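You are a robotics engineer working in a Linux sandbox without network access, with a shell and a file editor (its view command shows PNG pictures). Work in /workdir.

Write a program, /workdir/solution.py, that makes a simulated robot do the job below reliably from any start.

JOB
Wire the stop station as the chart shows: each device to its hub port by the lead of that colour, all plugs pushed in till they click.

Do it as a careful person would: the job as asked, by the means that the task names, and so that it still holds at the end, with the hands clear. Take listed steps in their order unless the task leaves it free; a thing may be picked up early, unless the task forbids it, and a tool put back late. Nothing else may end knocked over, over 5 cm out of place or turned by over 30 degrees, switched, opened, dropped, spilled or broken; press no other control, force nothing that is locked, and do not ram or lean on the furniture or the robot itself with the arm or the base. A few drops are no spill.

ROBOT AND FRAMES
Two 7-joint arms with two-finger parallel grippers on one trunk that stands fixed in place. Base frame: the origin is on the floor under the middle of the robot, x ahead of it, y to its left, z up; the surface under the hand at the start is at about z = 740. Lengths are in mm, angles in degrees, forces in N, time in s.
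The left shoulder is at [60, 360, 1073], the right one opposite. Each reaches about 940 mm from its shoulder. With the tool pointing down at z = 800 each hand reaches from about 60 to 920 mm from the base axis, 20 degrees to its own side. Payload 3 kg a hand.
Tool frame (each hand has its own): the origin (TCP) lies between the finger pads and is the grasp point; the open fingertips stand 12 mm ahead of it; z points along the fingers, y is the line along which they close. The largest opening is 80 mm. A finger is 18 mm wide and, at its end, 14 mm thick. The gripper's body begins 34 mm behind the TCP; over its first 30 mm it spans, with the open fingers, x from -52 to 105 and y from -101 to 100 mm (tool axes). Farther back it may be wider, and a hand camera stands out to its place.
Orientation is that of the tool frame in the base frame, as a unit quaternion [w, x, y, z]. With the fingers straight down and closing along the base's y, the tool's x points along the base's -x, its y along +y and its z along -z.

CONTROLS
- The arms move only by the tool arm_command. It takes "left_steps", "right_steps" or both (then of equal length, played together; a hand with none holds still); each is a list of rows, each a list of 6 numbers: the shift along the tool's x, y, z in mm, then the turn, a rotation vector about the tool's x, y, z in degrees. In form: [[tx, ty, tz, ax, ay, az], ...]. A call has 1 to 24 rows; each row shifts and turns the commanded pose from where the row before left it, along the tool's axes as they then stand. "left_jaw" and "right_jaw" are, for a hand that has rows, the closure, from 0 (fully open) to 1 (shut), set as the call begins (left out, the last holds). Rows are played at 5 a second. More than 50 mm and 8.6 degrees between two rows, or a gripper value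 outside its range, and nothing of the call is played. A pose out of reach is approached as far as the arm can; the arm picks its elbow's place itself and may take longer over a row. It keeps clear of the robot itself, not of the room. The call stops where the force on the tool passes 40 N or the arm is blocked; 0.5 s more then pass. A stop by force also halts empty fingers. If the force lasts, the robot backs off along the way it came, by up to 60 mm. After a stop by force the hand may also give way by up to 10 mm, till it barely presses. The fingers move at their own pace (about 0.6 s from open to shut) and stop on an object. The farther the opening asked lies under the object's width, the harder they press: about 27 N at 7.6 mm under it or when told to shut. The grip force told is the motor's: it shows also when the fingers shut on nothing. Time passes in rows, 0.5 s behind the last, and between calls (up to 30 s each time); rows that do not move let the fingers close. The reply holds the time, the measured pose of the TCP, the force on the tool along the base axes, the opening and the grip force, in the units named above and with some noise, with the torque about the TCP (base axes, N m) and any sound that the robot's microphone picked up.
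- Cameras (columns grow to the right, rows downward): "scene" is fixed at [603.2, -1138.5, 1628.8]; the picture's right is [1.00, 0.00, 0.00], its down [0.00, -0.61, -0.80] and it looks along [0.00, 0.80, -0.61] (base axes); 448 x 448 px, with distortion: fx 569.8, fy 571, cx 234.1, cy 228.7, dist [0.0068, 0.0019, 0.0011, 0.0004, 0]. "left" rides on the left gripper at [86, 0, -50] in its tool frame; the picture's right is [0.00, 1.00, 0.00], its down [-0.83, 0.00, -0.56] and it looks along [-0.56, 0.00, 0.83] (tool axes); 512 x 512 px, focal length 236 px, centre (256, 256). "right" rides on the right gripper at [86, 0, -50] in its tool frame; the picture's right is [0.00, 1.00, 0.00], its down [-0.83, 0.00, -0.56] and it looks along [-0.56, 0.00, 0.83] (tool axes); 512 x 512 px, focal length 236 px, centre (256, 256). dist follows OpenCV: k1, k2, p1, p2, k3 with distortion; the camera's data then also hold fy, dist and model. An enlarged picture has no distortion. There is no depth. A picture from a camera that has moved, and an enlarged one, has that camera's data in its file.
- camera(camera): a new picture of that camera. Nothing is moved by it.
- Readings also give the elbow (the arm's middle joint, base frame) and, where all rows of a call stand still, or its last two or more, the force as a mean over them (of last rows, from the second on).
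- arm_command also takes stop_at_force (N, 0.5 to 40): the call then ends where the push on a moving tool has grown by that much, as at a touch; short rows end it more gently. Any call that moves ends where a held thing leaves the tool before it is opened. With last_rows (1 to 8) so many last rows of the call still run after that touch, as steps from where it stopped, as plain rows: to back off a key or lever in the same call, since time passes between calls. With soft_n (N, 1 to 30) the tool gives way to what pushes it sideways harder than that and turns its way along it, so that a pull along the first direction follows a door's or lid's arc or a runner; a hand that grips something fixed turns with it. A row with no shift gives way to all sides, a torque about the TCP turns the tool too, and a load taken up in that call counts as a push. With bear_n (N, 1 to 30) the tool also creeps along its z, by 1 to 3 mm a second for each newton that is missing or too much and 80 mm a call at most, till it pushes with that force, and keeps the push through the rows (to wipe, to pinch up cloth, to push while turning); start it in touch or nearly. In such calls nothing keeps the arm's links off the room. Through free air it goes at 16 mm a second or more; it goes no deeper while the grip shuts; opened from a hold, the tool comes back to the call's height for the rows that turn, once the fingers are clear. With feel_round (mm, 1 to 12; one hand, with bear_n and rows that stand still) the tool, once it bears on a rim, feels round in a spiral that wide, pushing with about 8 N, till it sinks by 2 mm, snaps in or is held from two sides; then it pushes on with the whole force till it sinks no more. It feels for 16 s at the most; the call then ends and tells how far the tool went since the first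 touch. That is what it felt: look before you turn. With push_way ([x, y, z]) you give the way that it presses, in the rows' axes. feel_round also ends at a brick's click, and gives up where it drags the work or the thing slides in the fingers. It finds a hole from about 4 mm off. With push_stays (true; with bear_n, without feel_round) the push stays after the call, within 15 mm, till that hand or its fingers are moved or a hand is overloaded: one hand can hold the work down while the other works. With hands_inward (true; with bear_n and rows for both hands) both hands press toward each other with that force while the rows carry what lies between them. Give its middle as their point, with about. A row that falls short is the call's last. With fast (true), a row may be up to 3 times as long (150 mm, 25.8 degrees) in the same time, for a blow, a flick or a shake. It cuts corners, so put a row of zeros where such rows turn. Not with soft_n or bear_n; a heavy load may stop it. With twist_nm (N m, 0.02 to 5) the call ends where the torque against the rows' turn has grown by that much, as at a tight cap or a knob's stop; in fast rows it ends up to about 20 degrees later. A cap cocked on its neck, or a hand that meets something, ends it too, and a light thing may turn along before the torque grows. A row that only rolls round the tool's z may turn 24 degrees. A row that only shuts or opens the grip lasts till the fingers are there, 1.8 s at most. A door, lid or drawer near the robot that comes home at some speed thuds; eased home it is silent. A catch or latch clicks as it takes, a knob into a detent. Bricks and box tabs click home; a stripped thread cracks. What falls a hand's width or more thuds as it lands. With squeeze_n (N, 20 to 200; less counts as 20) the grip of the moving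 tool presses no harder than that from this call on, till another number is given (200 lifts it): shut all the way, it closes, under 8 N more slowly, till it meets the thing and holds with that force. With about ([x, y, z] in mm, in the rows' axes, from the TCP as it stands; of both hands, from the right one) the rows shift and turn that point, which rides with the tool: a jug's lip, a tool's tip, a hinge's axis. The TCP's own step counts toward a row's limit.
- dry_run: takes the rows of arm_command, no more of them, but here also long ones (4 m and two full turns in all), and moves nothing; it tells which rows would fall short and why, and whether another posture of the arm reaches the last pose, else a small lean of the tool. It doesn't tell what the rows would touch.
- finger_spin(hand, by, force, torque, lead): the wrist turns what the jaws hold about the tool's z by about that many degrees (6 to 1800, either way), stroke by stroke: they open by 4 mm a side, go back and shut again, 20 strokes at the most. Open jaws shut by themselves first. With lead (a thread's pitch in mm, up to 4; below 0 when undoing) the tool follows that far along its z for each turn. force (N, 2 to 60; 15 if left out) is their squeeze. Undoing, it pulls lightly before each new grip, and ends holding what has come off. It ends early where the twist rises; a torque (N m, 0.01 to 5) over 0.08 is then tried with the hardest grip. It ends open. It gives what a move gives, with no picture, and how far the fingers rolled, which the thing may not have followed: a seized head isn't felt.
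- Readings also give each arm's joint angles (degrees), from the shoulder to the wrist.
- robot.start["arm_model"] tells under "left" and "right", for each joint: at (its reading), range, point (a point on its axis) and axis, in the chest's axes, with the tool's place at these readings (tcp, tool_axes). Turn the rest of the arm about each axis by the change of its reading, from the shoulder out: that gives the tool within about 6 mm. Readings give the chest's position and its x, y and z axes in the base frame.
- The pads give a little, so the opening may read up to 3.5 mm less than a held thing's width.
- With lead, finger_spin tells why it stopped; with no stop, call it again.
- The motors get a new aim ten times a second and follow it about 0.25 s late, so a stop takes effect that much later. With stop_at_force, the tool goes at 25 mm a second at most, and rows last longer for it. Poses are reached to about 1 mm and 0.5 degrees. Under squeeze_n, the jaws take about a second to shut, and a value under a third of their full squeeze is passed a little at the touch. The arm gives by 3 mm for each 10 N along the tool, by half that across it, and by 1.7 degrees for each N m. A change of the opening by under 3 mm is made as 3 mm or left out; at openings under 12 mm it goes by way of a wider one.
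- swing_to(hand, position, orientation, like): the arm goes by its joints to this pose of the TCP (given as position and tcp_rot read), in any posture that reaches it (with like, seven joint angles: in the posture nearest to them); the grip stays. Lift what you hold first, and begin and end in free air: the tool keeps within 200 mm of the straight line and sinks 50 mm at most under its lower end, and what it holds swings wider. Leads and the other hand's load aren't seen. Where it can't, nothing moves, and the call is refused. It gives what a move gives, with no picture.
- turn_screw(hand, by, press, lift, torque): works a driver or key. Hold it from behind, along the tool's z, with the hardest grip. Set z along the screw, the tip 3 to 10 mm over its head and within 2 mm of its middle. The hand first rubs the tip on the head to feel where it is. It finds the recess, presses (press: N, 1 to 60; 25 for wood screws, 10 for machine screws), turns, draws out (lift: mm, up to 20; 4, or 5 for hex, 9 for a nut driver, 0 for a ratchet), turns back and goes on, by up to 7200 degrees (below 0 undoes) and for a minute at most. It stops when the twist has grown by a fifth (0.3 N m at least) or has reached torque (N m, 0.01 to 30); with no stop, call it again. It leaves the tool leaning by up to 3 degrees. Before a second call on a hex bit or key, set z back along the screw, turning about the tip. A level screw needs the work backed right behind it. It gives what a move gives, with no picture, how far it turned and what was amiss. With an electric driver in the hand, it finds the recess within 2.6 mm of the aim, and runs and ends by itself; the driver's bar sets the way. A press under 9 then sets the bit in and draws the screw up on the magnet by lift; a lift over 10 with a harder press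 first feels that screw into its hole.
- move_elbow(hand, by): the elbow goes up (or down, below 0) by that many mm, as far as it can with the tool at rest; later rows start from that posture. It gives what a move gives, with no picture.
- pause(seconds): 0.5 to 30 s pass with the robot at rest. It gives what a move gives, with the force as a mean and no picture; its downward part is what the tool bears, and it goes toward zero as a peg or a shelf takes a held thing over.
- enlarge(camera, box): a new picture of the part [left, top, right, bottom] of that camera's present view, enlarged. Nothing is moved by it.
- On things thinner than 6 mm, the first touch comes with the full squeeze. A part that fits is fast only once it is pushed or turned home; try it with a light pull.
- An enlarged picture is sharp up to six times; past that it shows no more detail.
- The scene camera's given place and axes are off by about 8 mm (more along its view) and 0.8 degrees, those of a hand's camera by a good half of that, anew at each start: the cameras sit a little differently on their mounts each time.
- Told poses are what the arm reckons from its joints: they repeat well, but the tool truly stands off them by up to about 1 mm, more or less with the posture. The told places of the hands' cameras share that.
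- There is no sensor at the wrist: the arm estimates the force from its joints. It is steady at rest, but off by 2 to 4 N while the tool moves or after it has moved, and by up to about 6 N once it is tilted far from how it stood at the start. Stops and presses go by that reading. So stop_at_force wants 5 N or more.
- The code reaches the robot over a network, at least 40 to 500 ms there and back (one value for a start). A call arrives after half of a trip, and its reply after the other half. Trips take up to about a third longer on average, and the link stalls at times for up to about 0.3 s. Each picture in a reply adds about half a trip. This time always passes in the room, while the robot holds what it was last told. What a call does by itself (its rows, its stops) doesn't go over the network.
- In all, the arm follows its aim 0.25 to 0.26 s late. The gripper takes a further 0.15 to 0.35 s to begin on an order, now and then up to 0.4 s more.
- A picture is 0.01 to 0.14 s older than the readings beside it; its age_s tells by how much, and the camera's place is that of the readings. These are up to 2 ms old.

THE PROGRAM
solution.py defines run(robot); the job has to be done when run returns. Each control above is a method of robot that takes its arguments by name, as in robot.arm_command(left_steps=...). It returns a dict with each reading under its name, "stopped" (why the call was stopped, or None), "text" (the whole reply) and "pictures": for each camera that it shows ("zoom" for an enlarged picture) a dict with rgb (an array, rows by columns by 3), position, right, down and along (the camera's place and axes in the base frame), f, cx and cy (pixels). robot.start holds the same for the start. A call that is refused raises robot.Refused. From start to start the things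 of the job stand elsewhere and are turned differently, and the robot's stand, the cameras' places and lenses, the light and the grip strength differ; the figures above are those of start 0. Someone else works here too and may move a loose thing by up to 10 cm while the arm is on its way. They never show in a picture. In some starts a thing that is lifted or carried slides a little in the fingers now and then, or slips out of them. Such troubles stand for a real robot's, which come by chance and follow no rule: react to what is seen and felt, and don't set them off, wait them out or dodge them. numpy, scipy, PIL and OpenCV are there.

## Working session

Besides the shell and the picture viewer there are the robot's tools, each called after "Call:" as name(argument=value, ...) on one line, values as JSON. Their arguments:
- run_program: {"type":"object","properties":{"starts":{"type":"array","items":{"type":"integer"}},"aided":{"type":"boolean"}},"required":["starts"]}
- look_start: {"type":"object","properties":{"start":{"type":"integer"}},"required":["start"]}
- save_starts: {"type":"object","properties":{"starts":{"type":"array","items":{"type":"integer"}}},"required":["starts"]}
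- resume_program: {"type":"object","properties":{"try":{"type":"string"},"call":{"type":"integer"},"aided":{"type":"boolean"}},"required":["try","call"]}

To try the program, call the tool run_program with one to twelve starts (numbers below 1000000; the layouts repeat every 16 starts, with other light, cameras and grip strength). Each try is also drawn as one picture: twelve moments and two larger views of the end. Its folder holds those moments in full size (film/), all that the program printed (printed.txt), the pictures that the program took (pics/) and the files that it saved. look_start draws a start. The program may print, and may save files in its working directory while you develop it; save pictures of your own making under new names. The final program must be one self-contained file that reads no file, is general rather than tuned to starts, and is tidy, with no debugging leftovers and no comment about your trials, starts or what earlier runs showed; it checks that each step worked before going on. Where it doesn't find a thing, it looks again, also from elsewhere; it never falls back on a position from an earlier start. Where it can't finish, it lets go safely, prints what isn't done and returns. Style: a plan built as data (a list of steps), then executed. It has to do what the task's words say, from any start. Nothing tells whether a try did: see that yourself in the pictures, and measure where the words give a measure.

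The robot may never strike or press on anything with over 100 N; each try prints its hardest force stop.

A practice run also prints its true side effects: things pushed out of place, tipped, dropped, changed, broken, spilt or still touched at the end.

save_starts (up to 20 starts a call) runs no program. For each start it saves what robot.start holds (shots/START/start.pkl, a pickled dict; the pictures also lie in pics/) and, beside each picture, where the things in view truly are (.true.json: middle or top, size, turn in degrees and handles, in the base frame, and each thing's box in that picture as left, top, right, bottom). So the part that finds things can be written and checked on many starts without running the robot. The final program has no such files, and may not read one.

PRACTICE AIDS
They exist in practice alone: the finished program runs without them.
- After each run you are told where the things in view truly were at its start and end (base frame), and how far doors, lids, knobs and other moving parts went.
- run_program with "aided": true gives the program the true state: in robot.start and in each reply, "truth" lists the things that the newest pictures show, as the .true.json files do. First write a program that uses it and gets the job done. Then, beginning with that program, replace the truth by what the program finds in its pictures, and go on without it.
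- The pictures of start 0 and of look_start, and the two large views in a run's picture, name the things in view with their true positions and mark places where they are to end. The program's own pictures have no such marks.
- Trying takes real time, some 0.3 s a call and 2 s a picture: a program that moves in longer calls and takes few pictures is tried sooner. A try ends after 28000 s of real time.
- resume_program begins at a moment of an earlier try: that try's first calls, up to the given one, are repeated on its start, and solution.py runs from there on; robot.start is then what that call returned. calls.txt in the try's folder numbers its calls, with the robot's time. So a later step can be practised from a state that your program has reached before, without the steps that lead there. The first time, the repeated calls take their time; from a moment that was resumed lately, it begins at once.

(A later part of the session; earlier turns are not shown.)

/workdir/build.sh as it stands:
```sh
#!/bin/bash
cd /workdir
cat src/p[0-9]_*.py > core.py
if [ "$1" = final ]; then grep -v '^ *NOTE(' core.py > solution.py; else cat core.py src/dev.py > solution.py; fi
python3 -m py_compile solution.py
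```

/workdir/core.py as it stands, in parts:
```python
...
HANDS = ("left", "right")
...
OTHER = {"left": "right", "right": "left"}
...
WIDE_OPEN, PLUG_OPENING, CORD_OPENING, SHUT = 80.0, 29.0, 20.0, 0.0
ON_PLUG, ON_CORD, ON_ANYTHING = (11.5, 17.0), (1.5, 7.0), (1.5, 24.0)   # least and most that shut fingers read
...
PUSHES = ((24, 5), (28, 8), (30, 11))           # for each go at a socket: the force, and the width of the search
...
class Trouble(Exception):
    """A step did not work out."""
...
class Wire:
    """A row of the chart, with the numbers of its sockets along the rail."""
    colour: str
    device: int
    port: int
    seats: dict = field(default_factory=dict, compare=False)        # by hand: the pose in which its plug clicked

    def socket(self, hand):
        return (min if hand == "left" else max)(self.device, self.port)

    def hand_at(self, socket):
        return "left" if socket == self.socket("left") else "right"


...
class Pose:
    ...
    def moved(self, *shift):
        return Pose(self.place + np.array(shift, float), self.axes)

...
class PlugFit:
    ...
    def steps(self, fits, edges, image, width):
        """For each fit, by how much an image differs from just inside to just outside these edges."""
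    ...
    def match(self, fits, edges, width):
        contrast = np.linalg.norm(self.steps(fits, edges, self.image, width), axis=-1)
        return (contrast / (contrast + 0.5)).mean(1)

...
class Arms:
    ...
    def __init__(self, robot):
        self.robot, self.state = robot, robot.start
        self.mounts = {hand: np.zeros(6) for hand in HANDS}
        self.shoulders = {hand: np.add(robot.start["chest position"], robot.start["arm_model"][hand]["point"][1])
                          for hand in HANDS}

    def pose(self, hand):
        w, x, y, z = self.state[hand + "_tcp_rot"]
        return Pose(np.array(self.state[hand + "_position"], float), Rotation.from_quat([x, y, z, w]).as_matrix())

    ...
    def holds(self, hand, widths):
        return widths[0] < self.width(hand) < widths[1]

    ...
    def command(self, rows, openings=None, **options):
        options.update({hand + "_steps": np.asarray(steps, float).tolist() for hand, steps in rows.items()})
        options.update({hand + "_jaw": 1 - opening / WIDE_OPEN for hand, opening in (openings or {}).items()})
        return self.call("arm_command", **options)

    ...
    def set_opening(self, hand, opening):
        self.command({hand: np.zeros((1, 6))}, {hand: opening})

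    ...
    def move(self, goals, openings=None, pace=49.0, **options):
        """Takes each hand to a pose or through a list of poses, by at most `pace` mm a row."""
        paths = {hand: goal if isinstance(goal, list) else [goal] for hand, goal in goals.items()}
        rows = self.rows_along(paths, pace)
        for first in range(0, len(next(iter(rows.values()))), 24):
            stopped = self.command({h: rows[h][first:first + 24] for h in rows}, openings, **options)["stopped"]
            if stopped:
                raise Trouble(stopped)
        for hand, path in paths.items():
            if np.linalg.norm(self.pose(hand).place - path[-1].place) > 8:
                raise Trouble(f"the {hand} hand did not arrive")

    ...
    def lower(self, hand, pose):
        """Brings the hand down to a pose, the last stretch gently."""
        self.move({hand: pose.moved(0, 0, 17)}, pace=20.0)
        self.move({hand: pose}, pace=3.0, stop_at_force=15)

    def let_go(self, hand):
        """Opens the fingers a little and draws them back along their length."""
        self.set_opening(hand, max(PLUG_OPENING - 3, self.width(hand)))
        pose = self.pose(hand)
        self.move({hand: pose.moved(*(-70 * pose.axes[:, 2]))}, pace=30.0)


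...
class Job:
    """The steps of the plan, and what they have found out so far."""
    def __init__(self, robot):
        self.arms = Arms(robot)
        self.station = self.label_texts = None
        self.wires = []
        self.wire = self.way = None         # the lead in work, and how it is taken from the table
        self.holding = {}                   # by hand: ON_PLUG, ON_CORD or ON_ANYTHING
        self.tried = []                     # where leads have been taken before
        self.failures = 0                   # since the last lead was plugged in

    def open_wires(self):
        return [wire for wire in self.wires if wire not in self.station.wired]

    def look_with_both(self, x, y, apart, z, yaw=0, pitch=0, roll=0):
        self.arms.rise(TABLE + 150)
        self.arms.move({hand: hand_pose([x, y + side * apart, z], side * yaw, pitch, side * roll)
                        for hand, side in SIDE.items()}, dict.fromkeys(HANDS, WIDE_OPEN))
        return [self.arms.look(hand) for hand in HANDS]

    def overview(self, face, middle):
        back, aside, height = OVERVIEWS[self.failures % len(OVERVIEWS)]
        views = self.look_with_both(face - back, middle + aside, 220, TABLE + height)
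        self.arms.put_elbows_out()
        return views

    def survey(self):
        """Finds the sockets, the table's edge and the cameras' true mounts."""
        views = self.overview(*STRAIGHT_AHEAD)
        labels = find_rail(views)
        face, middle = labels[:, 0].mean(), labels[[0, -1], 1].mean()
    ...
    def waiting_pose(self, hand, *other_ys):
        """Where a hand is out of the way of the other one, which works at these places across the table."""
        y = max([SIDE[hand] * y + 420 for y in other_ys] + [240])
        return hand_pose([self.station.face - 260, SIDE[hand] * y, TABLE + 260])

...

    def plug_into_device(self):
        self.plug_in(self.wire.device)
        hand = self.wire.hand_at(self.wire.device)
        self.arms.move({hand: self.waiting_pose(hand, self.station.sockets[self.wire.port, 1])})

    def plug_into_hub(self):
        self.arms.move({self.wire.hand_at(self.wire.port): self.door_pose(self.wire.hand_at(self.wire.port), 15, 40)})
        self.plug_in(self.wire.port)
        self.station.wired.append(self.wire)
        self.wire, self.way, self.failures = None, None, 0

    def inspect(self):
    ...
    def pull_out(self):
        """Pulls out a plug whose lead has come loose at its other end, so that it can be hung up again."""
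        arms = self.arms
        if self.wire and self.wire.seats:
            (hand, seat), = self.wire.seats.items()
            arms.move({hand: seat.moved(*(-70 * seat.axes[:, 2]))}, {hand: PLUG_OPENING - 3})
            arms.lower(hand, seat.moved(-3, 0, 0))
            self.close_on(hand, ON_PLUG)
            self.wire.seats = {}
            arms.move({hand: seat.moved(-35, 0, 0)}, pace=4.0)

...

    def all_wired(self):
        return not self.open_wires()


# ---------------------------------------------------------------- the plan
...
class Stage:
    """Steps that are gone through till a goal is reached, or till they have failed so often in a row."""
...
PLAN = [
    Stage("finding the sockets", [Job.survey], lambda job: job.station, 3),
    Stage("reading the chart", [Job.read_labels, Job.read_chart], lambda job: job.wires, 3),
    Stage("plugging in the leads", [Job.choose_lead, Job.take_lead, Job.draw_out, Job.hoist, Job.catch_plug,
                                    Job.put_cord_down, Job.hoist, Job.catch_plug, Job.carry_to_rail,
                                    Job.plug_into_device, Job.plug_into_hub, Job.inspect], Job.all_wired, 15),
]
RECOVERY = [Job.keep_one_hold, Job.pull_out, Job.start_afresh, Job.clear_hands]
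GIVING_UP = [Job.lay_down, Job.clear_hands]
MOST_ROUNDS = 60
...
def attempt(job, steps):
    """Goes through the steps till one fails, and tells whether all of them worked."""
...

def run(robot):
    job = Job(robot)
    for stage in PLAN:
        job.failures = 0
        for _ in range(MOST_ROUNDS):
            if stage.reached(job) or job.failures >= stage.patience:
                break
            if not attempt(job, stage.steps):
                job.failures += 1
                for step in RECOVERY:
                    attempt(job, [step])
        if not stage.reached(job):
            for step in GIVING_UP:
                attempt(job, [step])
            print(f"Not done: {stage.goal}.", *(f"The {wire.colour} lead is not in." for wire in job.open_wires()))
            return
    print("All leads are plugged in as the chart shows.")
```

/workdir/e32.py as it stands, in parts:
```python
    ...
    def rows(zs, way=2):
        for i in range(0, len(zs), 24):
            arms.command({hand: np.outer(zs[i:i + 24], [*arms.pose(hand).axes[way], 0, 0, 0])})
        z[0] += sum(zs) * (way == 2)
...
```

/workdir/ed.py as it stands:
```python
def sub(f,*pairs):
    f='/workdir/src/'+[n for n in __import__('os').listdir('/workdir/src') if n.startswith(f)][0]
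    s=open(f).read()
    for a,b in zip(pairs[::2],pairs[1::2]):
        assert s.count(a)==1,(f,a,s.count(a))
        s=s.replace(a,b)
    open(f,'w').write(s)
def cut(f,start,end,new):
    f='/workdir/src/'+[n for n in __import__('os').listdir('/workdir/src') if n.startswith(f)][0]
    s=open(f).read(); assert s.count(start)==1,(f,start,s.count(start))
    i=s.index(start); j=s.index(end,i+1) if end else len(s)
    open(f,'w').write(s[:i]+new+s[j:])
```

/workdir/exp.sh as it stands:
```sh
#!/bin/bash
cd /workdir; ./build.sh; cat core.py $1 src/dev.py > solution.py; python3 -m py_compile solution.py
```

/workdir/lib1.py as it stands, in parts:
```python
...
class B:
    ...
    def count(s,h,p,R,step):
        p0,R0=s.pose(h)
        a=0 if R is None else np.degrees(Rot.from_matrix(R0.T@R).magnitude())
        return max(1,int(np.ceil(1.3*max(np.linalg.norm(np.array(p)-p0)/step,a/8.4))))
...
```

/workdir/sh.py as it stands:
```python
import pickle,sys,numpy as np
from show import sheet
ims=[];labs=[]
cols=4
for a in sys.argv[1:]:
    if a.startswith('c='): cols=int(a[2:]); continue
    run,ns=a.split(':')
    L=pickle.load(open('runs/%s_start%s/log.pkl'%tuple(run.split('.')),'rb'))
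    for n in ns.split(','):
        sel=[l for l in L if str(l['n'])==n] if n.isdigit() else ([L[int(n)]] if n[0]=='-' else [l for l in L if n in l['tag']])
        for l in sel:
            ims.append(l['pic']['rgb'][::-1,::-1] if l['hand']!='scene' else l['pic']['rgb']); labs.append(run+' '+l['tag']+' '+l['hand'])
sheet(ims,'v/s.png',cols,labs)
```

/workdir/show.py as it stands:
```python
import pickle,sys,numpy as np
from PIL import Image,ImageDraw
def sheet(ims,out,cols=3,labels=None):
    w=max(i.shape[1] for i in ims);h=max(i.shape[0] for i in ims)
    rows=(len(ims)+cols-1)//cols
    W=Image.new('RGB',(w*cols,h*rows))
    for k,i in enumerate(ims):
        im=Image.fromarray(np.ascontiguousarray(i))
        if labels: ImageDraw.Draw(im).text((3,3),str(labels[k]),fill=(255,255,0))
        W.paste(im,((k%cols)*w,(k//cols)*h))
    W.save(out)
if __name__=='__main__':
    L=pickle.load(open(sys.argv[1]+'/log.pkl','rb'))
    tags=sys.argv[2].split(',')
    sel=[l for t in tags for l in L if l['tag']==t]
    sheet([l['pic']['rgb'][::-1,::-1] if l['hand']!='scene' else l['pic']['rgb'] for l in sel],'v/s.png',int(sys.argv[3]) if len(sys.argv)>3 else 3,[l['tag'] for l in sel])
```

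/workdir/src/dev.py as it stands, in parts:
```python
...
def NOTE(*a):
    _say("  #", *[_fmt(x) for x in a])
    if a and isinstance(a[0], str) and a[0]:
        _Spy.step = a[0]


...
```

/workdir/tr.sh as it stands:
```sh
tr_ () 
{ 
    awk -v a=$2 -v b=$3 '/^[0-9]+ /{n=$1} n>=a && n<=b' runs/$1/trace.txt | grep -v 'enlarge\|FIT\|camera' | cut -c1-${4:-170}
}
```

View /workdir/v/s.png

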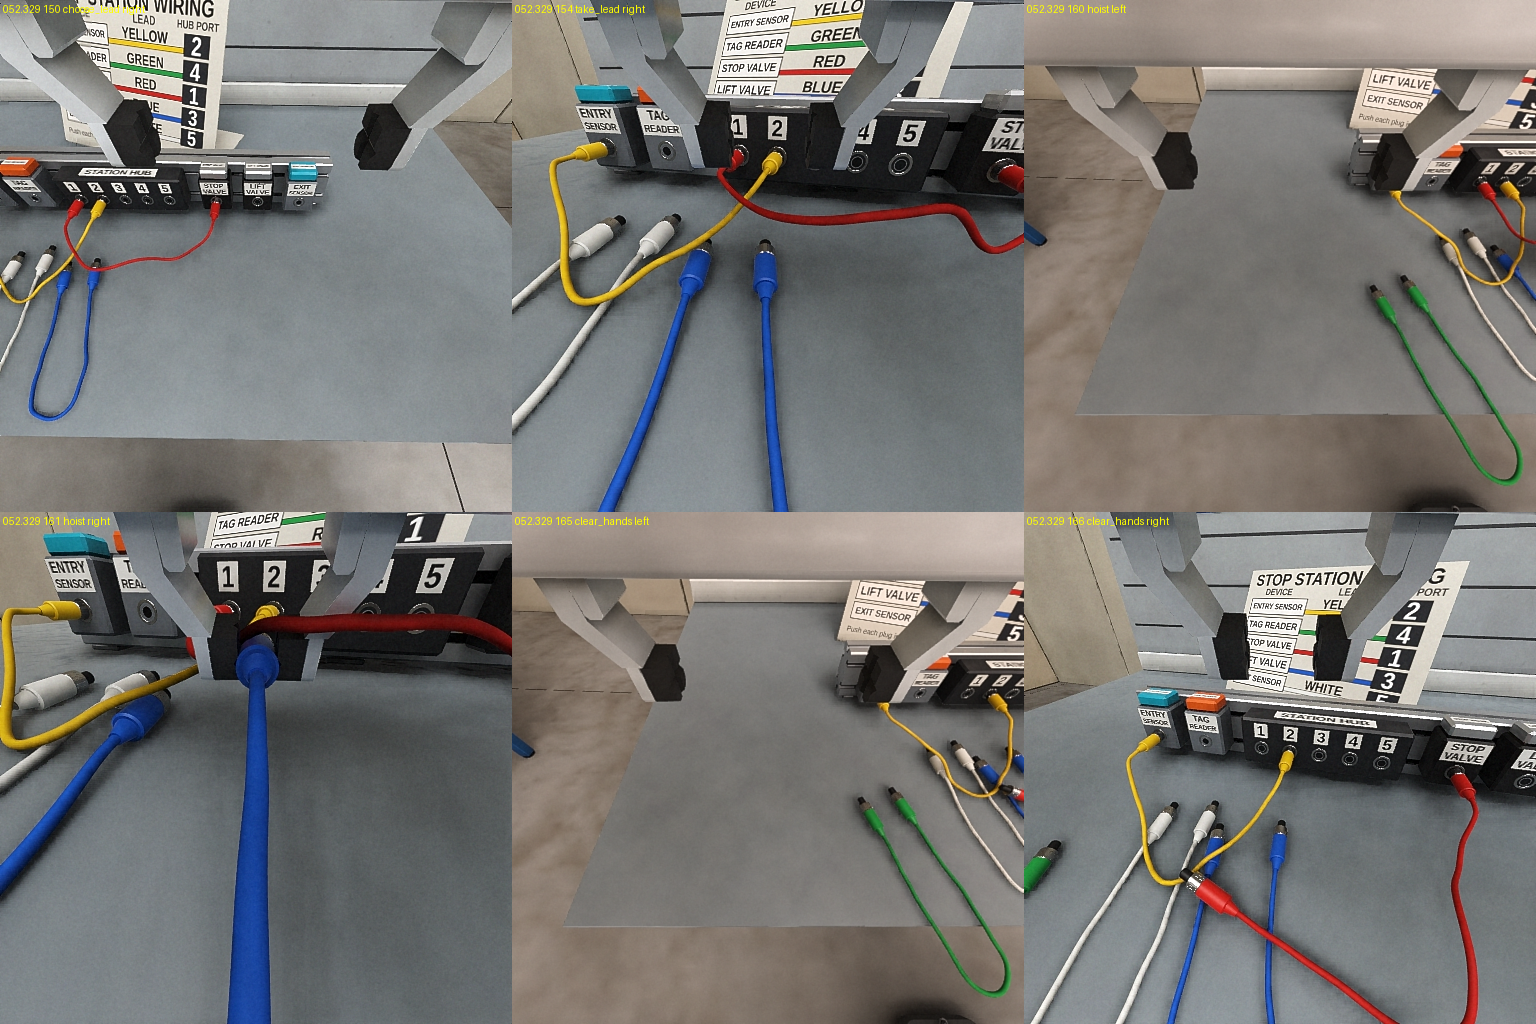

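```bash
cd /workdir; cat runs/0{38,42,43,49,52}_*/trace.txt | grep -o 'stopped in row.*' | grep -v TROUBLE | sed 's/row [0-9]*//; s/(.* hand)//' | cut -c1-140 | sort | uniq -c | sort -rn | head; python3 - <<'E'
import glob,re,numpy as np
for f in sorted(glob.glob('/workdir/runs/0*/trace.txt')):
    if f.split('/')[3][:3] not in ('038','042','043','049','052'): continue
    step=''
    for l in open(f):
        if re.match(r'  # [a-z_]+$',l): step=l[4:].strip()
        m=re.match(r'(\d+) t \S+ . \[.*?\] F \[(.*?)\]',l)
        if m:
            F=np.linalg.norm([float(x) for x in m[2].split(',')])
            if F>9 or 'pop' in l: print(f.split('/')[3],m[1],step,round(F,1),'pop' if 'pop' in l else '')
E
```

```text
    550 stopped in  : it sank and bears again, or is held from two sides; the commanded pose is now the measured one snap
     15 stopped in  : it sank and bears again, or is held from two sides; the commanded pose is now the measured one 
      8 stopped in  : the held thing left the tool; the commanded pose is now the measured one 
      8 stopped in  : the force on the tool changed by as much as was asked; the commanded pose now lies on the row's line, as far along as the tool
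      8 stopped in  : the force on the tool changed by as much as was asked; the commanded pose now lies on the row's line, as far along as t 
      5 stopped in  : the force on the tool changed by as much as was asked; the commanded pose now lies on the row's line, as far along as  
      2 stopped in  : the held thing left the tool; the commanded pose is now the measured one thud
038_start84 223 catch_plug 9.3 
038_start84 224 catch_plug 9.3 
038_start84 228 hoist 9.4 
038_start84 285 catch_plug 9.0 
049_start377 198 hoist 11.7 
052_start324 261 take_lead 9.4 
052_start329 163 keep_one_hold 23.9 
052_start329 164 clear_hands 0.4 pop
052_start329 249 pull_out 2.1 pop
052_start329 250 hoist 9.3 
```

```bash
cd /workdir && grep -H 'TROUBLE' runs/0{38,42,43,49,52}_*/trace.txt | sed 's/runs.//; s/.trace.txt: *# TROUBLE//' | cut -c1-110
```

```text
038_start80 choose_lead no lead lies where it can be taken 
038_start80 choose_lead no lead lies where it can be taken 
038_start80 take_lead the white lead does not lie as it did 
038_start80 choose_lead no lead lies where it can be taken 
038_start80 choose_lead no lead lies where it can be taken 
038_start80 take_lead the white lead does not lie as it did 
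038_start80 choose_lead no lead lies where it can be taken 
038_start80 choose_lead no lead lies where it can be taken 
038_start80 take_lead the white lead does not lie as it did 
038_start80 choose_lead no lead lies where it can be taken 
038_start80 choose_lead no lead lies where it can be taken 
038_start80 take_lead the white lead does not lie as it did 
038_start80 choose_lead no lead lies where it can be taken 
038_start80 choose_lead no lead lies where it can be taken 
038_start80 choose_lead no lead lies where it can be taken 
038_start87 catch_plug the yellow lead was missed 
038_start87 carry_to_rail stopped in row 16 (left hand): the force on the tool changed by as much as was asked
038_start88 take_lead the white lead does not lie as it did 
038_start89 plug_into_device a white plug sits badly in the fingers 
038_start89 catch_plug the hanging white plug is not seen at rest 
038_start89 catch_plug the hanging white plug is not seen at rest 
038_start89 carry_to_rail stopped in row 17 (left hand): the force on the tool changed by as much as was asked
042_start102 take_lead the red lead does not lie as it did 
042_start103 catch_plug the yellow lead was missed 
042_start103 carry_to_rail stopped in row 16 (right hand): the force on the tool changed by as much as was ask
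042_start105 take_lead the white lead does not lie as it did 
042_start107 draw_out the white lead lay hemmed in and had to be drawn out 
042_start96 carry_to_rail stopped in row 17 (right hand): the held thing left the tool; the commanded pose is 
043_start113 carry_to_rail stopped in row 13 (left hand): the held thing left the tool; the commanded pose is 
043_start119 catch_plug the yellow lead was missed 
043_start119 carry_to_rail stopped in row 15 (right hand): the force on the tool changed by as much as was ask
049_start303 carry_to_rail stopped in row 6 (left hand): the held thing left the tool; the commanded pose is n
049_start313 read_chart the chart cannot be read 
049_start313 read_chart the chart cannot be read 
049_start328 plug_into_device the yellow lead has slipped out 
049_start375 catch_plug the yellow lead was missed 
049_start375 carry_to_rail stopped in row 16 (left hand): the force on the tool changed by as much as was aske
049_start377 hoist stopped in row 11 (left hand): the force on the tool changed by as much as was asked; the c
052_start310 take_lead the red lead does not lie as it did 
052_start329 hoist stopped in row 9 (right hand): the force on the tool changed by as much as was asked; the c
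052_start329 clear_hands the right hand did not arrive 
052_start329 inspect a red plug has come out 
052_start329 hoist stopped in row 10 (right hand): the force on the tool changed by as much as was asked; the 
```

```bash
cd /workdir && cp -r src old/src_052 && python3 - <<'E'
from ed import *
sub('p2','''    seats: dict = field(default_factory=dict, compare=False)        # by hand: the pose in which its plug clicked
''','''    seats: dict = field(default_factory=dict, compare=False)        # by hand: the pose in which its plug clicked
    tugs: int = field(default=0, compare=False)                     # the arms' count when it was last pushed home
''')
sub('p5','''        self.robot, self.state = robot, robot.start
''','''        self.robot, self.state = robot, robot.start
        self.tugs = 0                       # how often a moving hand has met something that held it back
''','''            stopped = self.command({h: rows[h][first:first + 24] for h in rows}, openings, **options)["stopped"]
            if stopped:
                raise Trouble(stopped)
''','''            reply = self.command({h: rows[h][first:first + 24] for h in rows}, openings, **options)
            if ("force" in (reply["stopped"] or "") or "pop" in reply.get("heard", "")
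                    or any(np.linalg.norm(reply[hand + "_wrist_force"]) > 15 for hand in rows)):
                self.tugs += 1
            if reply["stopped"]:
                raise Trouble(reply["stopped"])
''')
sub('p6','''        self.failures = 0                   # since the last lead was plugged in
''','''        self.failures = 0                   # how many rounds in a row have failed
''','''    def look_with_both(''','''    def tugged_wires(self):
        return [wire for wire in self.station.wired if wire.tugs < self.arms.tugs]

    def look_with_both(''','''    def plug_into_device(self):
''','''    def plug_into_device(self):
        self.wire.tugs = self.arms.tugs
''','''        self.wire, self.way, self.failures = None, None, 0
''','''        self.wire = self.way = None

    def reach_into_rail(self, hand, seat):
        """Brings the fingers down on either side of a plug that stands in its socket."""
        self.arms.move({hand: seat.moved(*(-70 * seat.axes[:, 2]))}, {hand: PLUG_OPENING - 3})
        self.arms.lower(hand, seat.moved(-3, 0, 0))

    def press_home(self):
        """Pushes once more on the plugs that a snag may have drawn a little way out."""
        arms, wires, tugs = self.arms, self.tugged_wires(), self.arms.tugs
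        for hand in HANDS:
            seats = [wire.seats[hand] for wire in wires]
            arms.move({OTHER[hand]: self.waiting_pose(OTHER[hand], *(seat.place[1] for seat in seats))})
            for seat in seats:
                self.reach_into_rail(hand, seat)
                arms.set_opening(hand, SHUT)
                if not arms.holds(hand, ON_ANYTHING):
                    raise Trouble("a plug that is to be pressed home was missed")
                arms.command({hand: np.zeros((10, 6))}, bear_n=PUSHES[0][0], push_way=seat.axes[0].tolist())
                NOTE(arms.pose(hand).place - seat.place)
                arms.let_go(hand)
        for wire in wires:
            wire.tugs = tugs
''','''            arms.move({hand: seat.moved(*(-70 * seat.axes[:, 2]))}, {hand: PLUG_OPENING - 3})
            arms.lower(hand, seat.moved(-3, 0, 0))
            self.close_on''','''            self.reach_into_rail(hand, seat)
            self.close_on''','''
    def all_wired(self):
        return not self.open_wires()
''','','''Job.plug_into_device, Job.plug_into_hub, Job.inspect], Job.all_wired, 15),
''','''Job.plug_into_device, Job.plug_into_hub, Job.inspect],
          lambda job: not job.open_wires(), 15),
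    Stage("pressing the plugs home", [Job.press_home, Job.inspect], lambda job: not job.tugged_wires(), 3),
''')
cut('p6','def run(robot):',None,'''def run(robot):
    job = Job(robot)
    for rounds in count():
        stage = next((stage for stage in PLAN if not stage.reached(job)), None)
        if not stage:
            print("All leads are plugged in as the chart shows.")
            return
        if job.failures >= stage.patience or rounds >= MOST_ROUNDS:
            break
        if attempt(job, stage.steps):
            job.failures = 0
        else:
            job.failures += 1
            for step in RECOVERY:
                attempt(job, [step])
    for step in GIVING_UP:
        attempt(job, [step])
    print(f"Not done: {stage.goal}.", *(f"The {wire.colour} lead is not in." for wire in job.open_wires()))
''')
E
grep -n "count" src/p[0-6]*.py | grep -v bincount | head -20; . ./tr.sh; grep -n 'TROUBLE' runs/049_start375/trace.txt | cut -c1-80; tr_ 049_start375 133 215 150
```

```text
src/p1_rail.py:47:    if not counts.any():
src/p1_rail.py:49:    hull = cv2.convexHull(np.argwhere(parts == 1 + counts.argmax())[:, ::-1].astype(np.int32))
src/p1_rail.py:69:    return np.array([np.argwhere(parts == counts.argmax() + 1).mean(0)[::-1] for counts in numbers])
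src/p2_chart.py:12:    tugs: int = field(default=0, compare=False)                     # the arms' count when it was last pushed home
src/p4_station.py:110:        count = round(np.hypot(last - first, np.radians(end - start) * radius) / 1.5) + 1
src/p4_station.py:112:                   in zip(np.linspace(first, last, count), np.radians(np.linspace(start, end, count)))]
src/p6_job.py:438:    for rounds in count():
297:  # TROUBLE catch_plug the yellow lead was missed 
338:  # TROUBLE carry_to_rail stopped in row 16 (left hand): the force on the to
  # choose_lead
134 t 339.6 l [503.5, 237.0, 1040.4] F [2.1, 0.2, -1.4] w 79.9   
134 t 339.6 r [504.4, -202.7, 1039.2] F [1.1, -1.1, -0.2] w 79.6   
137 t 342.7 l [503.7, 236.9, 1040.1] F [-0.7, 0.0, -0.7] w 79.9   
138 t 344.4 r [504.1, -202.6, 1040.3] F [-0.5, -0.3, 2.0] w 79.6   
  #  yellow 8.9 cord left 3.4 tail 30 at [550. -76.] -9 plug(609,-86,-8 deg,0.84)
  #  green 17.8 take left 0.1 tail 0 at [590. 329.] 23 plug(598,332,23 deg,0.96)
  #  white 11.1 cord left 3.4 tail 40 at [641. 191.] -7 plug(710,182,-8 deg,0.72)
  #  WAY yellow cord left 3.4 tail 30 at [550. -76.] -9 plug(609,-86,-8 deg,0.84) 
      yellow ['plug(609,-86,-8 deg,0.84)44', 'plug(600,-137,-8 deg,0.84)44'] buried 0
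      green ['plug(618,284,24 deg,0.96)44', 'plug(598,332,23 deg,0.96)44'] buried 3
      white ['plug(718,202,-19 deg,0.73)44', 'plug(710,182,-8 deg,0.72)44'] buried 2
  # take_lead
139 t 349.9 l [550.1, -77.1, 839.5] F [1.8, 0.0, -0.9] w 20.5   
139 t 349.9 r [483.8, -497.2, 999.2] F [-0.7, -0.5, -1.0] w 79.6   
141 t 352.6 l [549.9, -77.2, 769.9] F [-0.5, 0.1, -0.4] w 20.5   
142 t 355.1 l [549.7, -77.8, 754.2] F [0.4, -1.2, -1.3] w 20.5   
143 t 356.6 l [549.6, -77.7, 754.2] F [0.3, -1.2, -1.3] w 3.2   
  # draw_out
  # hoist
144 t 373.9 l [550.0, -77.5, 1161.9] F [-0.1, -1.6, -1.7] w 3.2   
145 t 375.3 l [550.4, -77.6, 1170.9] F [0.0, -0.7, -1.8] w 3.2   
146 t 377.8 l [575.5, 0.7, 1220.2] F [1.3, -0.5, -1.6] w 3.2   
  # catch_plug
147 t 381.9 r [599.1, -120.3, 883.1] F [-1.1, -1.1, -0.4] w 79.6   
149 t 391.4 r [583.4, -93.1, 883.2] F [-1.4, -1.5, 0.2] w 79.6   
151 t 395.3 r [568.7, -73.7, 890.8] F [0.6, -1.7, 0.1] w 79.6   
155 t 402.8 r [560.7, -57.6, 891.7] F [-0.2, -2.2, 0.4] w 79.6   
161 t 415.6 r [537.5, -19.5, 892.7] F [-0.7, -1.6, 1.4] w 79.6   
162 t 417.4 r [537.5, -19.5, 892.7] F [-0.8, -1.5, 1.4] w 13.7   
  # put_cord_down
163 t 422.9 l [537.9, 145.5, 844.9] F [0.6, -1.0, -1.5] w 3.2   
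164 t 425.6 l [538.0, 145.6, 845.1] F [0.6, -1.1, -1.4] w 79.9   
165 t 431.2 l [482.6, 420.1, 999.2] F [1.5, -0.6, -0.7] w 79.9   
  # hoist
166 t 445.2 r [551.4, -44.5, 1199.1] F [-1.3, -1.4, -0.5] w 13.7   
167 t 449.8 r [596.4, 0.3, 1248.8] F [-1.4, -0.4, -0.8] w 13.7   
  # catch_plug
168 t 453.9 l [599.1, 119.3, 884.7] F [-1.6, -0.6, 2.0] w 79.9   
170 t 463.3 l [582.8, 93.7, 884.3] F [-2.0, -0.3, 2.3] w 79.9   
172 t 467.5 l [597.1, 61.9, 884.6] F [-1.8, -0.7, 1.6] w 79.9   
176 t 475.3 l [588.7, 50.1, 886.2] F [-1.9, -0.3, 1.3] w 79.9   
182 t 488.0 l [568.1, 11.3, 886.9] F [-1.8, -0.2, 2.3] w 79.9   
183 t 489.9 l [567.8, 10.9, 886.6] F [-1.7, -0.3, 2.1] w 0.0   
  # TROUBLE catch_plug the yellow lead was missed 
  # keep_one_hold
186 t 492.7 l [567.8, 10.9, 886.6] F [-1.7, -0.3, 2.1] w 25.9   
187 t 494.5 l [596.6, 55.3, 933.6] F [-1.1, -1.5, 2.3] w 25.9   
188 t 498.6 l [484.8, 496.2, 998.6] F [0.7, -0.4, -1.7] w 25.9   
  # pull_out
  # start_afresh
  # clear_hands
  # choose_lead
  # take_lead
  # draw_out
  # hoist
189 t 501.5 r [572.2, 51.5, 1248.8] F [0.2, -1.7, 0.9] w 13.7   
  # catch_plug
190 t 505.7 l [598.5, 120.6, 882.4] F [-0.6, -0.6, 1.6] w 79.6   
192 t 515.2 l [583.4, 92.7, 883.8] F [-2.2, -0.8, 0.7] w 79.6   
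194 t 519.4 l [580.3, 88.3, 883.6] F [-0.6, 0.4, 1.5] w 79.6   
198 t 526.9 l [573.7, 75.0, 883.9] F [-2.4, -0.6, 1.6] w 79.6   
204 t 539.3 l [551.2, 36.3, 883.6] F [-2.7, -0.8, 0.7] w 79.6   
205 t 541.1 l [551.4, 36.6, 883.7] F [-2.8, -0.9, 0.7] w 13.7   
  # put_cord_down
  # hoist
  # catch_plug
  # carry_to_rail
206 t 544.8 r [606.4, -140.3, 1070.8] F [0.4, 1.1, -0.6] w 13.7   
207 t 549.9 l [593.3, 108.3, 905.2] F [3.3, -5.0, 2.4] w 13.7  stopped in row 16 (left hand): the force on the tool changed by as much as was asked; t
207 t 549.9 r [600.6, -131.1, 1068.0] F [-2.6, 2.7, -1.1] w 13.7  stopped in row 16 (left hand): the force on the tool changed by as much as was asked
  # TROUBLE carry_to_rail stopped in row 16 (left hand): the force on the tool changed by as much as was asked; the commanded pose now lies on the row
  # keep_one_hold
210 t 553.7 l [594.1, 108.4, 906.6] F [0.9, -1.5, -0.4] w 25.9   
211 t 555.5 l [586.9, 123.5, 973.0] F [1.8, -0.3, -0.9] w 25.9   
212 t 558.8 l [485.6, 495.8, 1000.1] F [0.3, -2.1, -0.9] w 25.9   
  # pull_out
  # start_afresh
  # clear_hands
  # choose_lead
  # take_lead
  # draw_out
  # hoist
213 t 565.0 r [591.7, -133.0, 1199.4] F [-0.5, -0.3, -0.5] w 13.7   
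214 t 569.6 r [517.3, 65.5, 1248.8] F [-0.3, -1.7, -1.6] w 13.7   
  # catch_plug
215 t 573.7 l [598.0, 118.7, 884.1] F [-3.1, -0.2, 1.8] w 79.6   
```

```bash
cd /workdir && python3 - <<'E'
from ed import *
cut('p6','def run(robot):',None,'''def open_stage(job):
    """The first stage whose goal is not reached, be it not yet or no longer."""
    return next((stage for stage in PLAN if not stage.reached(job)), None)


def run(robot):
    job = Job(robot)
    for _ in range(MOST_ROUNDS):
        stage = open_stage(job)
        if not stage or job.failures >= stage.patience:
            break
        if attempt(job, stage.steps):
            job.failures = 0
        else:
            job.failures += 1
            for step in RECOVERY:
                attempt(job, [step])
    if stage := open_stage(job):
        for step in GIVING_UP:
            attempt(job, [step])
        print(f"Not done: {stage.goal}.", *(f"The {wire.colour} lead is not in." for wire in job.open_wires()))
    else:
        print("All leads are plugged in as the chart shows.")
''')
E
./build.sh; grep -n 'enlarge\|camera\|FIT' runs/049_start375/trace.txt | awk -F: '$1>275 && $1<345' | cut -c1-140; python3 sh.py c=4 049.375:171,175,181,184,185,193,203,208,209
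```

```text
279:171 enlarge left
280:  #  FIT (array([563.8,   7.2, 873.8]), array([ 0.1,  0.4, -0.9])) 96.99888799330958 81.706535
282:173 enlarge left
283:  #  FIT (array([564.3,   8.4, 875. ]), array([ 0.1,  0.4, -0.9])) 111.62644331497063 83.602684
284:175 enlarge left
285:  #  FIT (array([564.4,   8.4, 875. ]), array([ 0.1,  0.4, -0.9])) 111.41215646150886 83.336235
287:177 enlarge left
288:  #  FIT (array([564.3,   8.2, 875.2]), array([ 0.1,  0.4, -0.9])) 112.38163447718969 83.51714
289:179 enlarge left
290:  #  FIT (array([564.3,   8.2, 875.2]), array([ 0.1,  0.4, -0.9])) 112.42774169810332 83.72151
291:181 enlarge left
292:  #  FIT (array([564.2,   8.2, 875. ]), array([ 0.1,  0.4, -0.9])) 112.81381469639653 84.0764
295:184 camera left
296:185 camera right
313:193 enlarge left
314:  #  FIT (array([544.9,  31.6, 873.6]), array([-0.2,  0.3, -0.9])) 99.25840160292196 82.7731
316:195 enlarge left
317:  #  FIT (array([545.1,  32.2, 874. ]), array([-0.3,  0.3, -0.9])) 108.65291285198673 83.2146
318:197 enlarge left
319:  #  FIT (array([545.1,  32.1, 874. ]), array([-0.3,  0.3, -0.9])) 108.66929277712207 83.13069
321:199 enlarge left
322:  #  FIT (array([545.4,  32.2, 874.6]), array([-0.3,  0.3, -0.9])) 111.03620065067494 83.922714
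323:201 enlarge left
324:  #  FIT (array([545.4,  32.3, 874.6]), array([-0.3,  0.3, -0.9])) 110.57562734519848 83.52097
325:203 enlarge left
326:  #  FIT (array([545.4,  32.3, 874.7]), array([-0.3,  0.3, -0.9])) 110.5857457038235 83.522835
336:208 camera left
337:209 camera right
```

View /workdir/v/s.png

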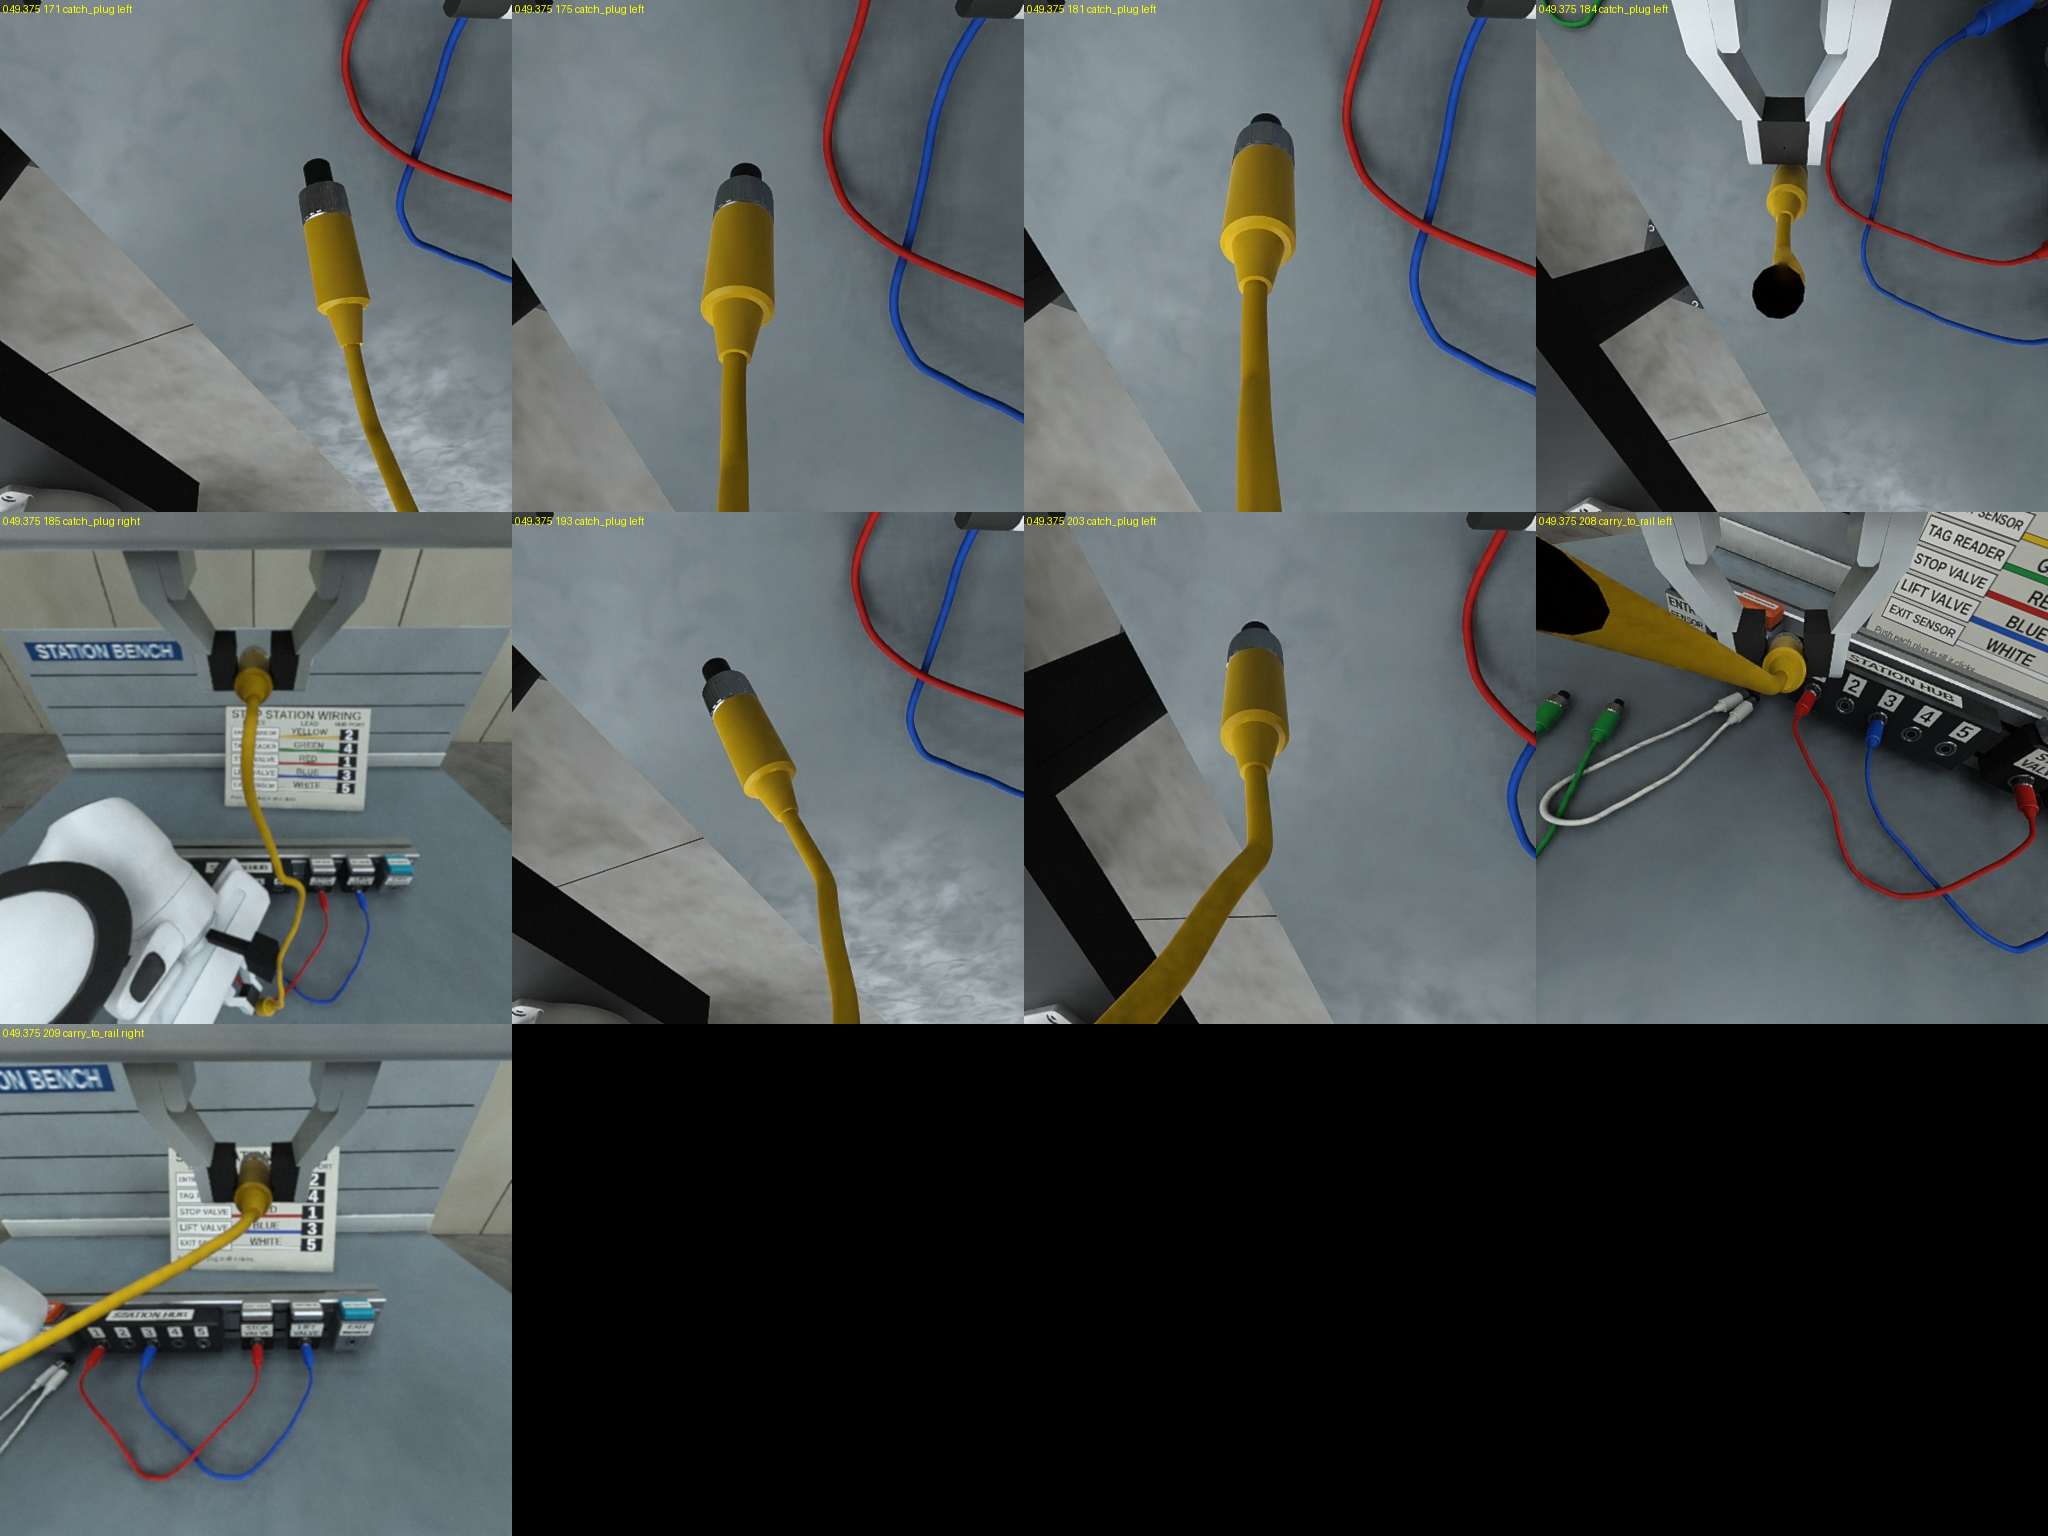

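```bash
cd /workdir && cat > e42.py <<'E'


_hub = Job.plug_into_hub
def plug_into_hub(self):
    _hub(self)
    if not self.open_wires() and not hasattr(self, "forced"):
        self.forced = True
        self.arms.tugs += 1
PLAN[2].steps[PLAN[2].steps.index(_hub)] = plug_into_hub
E
./exp.sh e42.py
```

```text
(no output)
```

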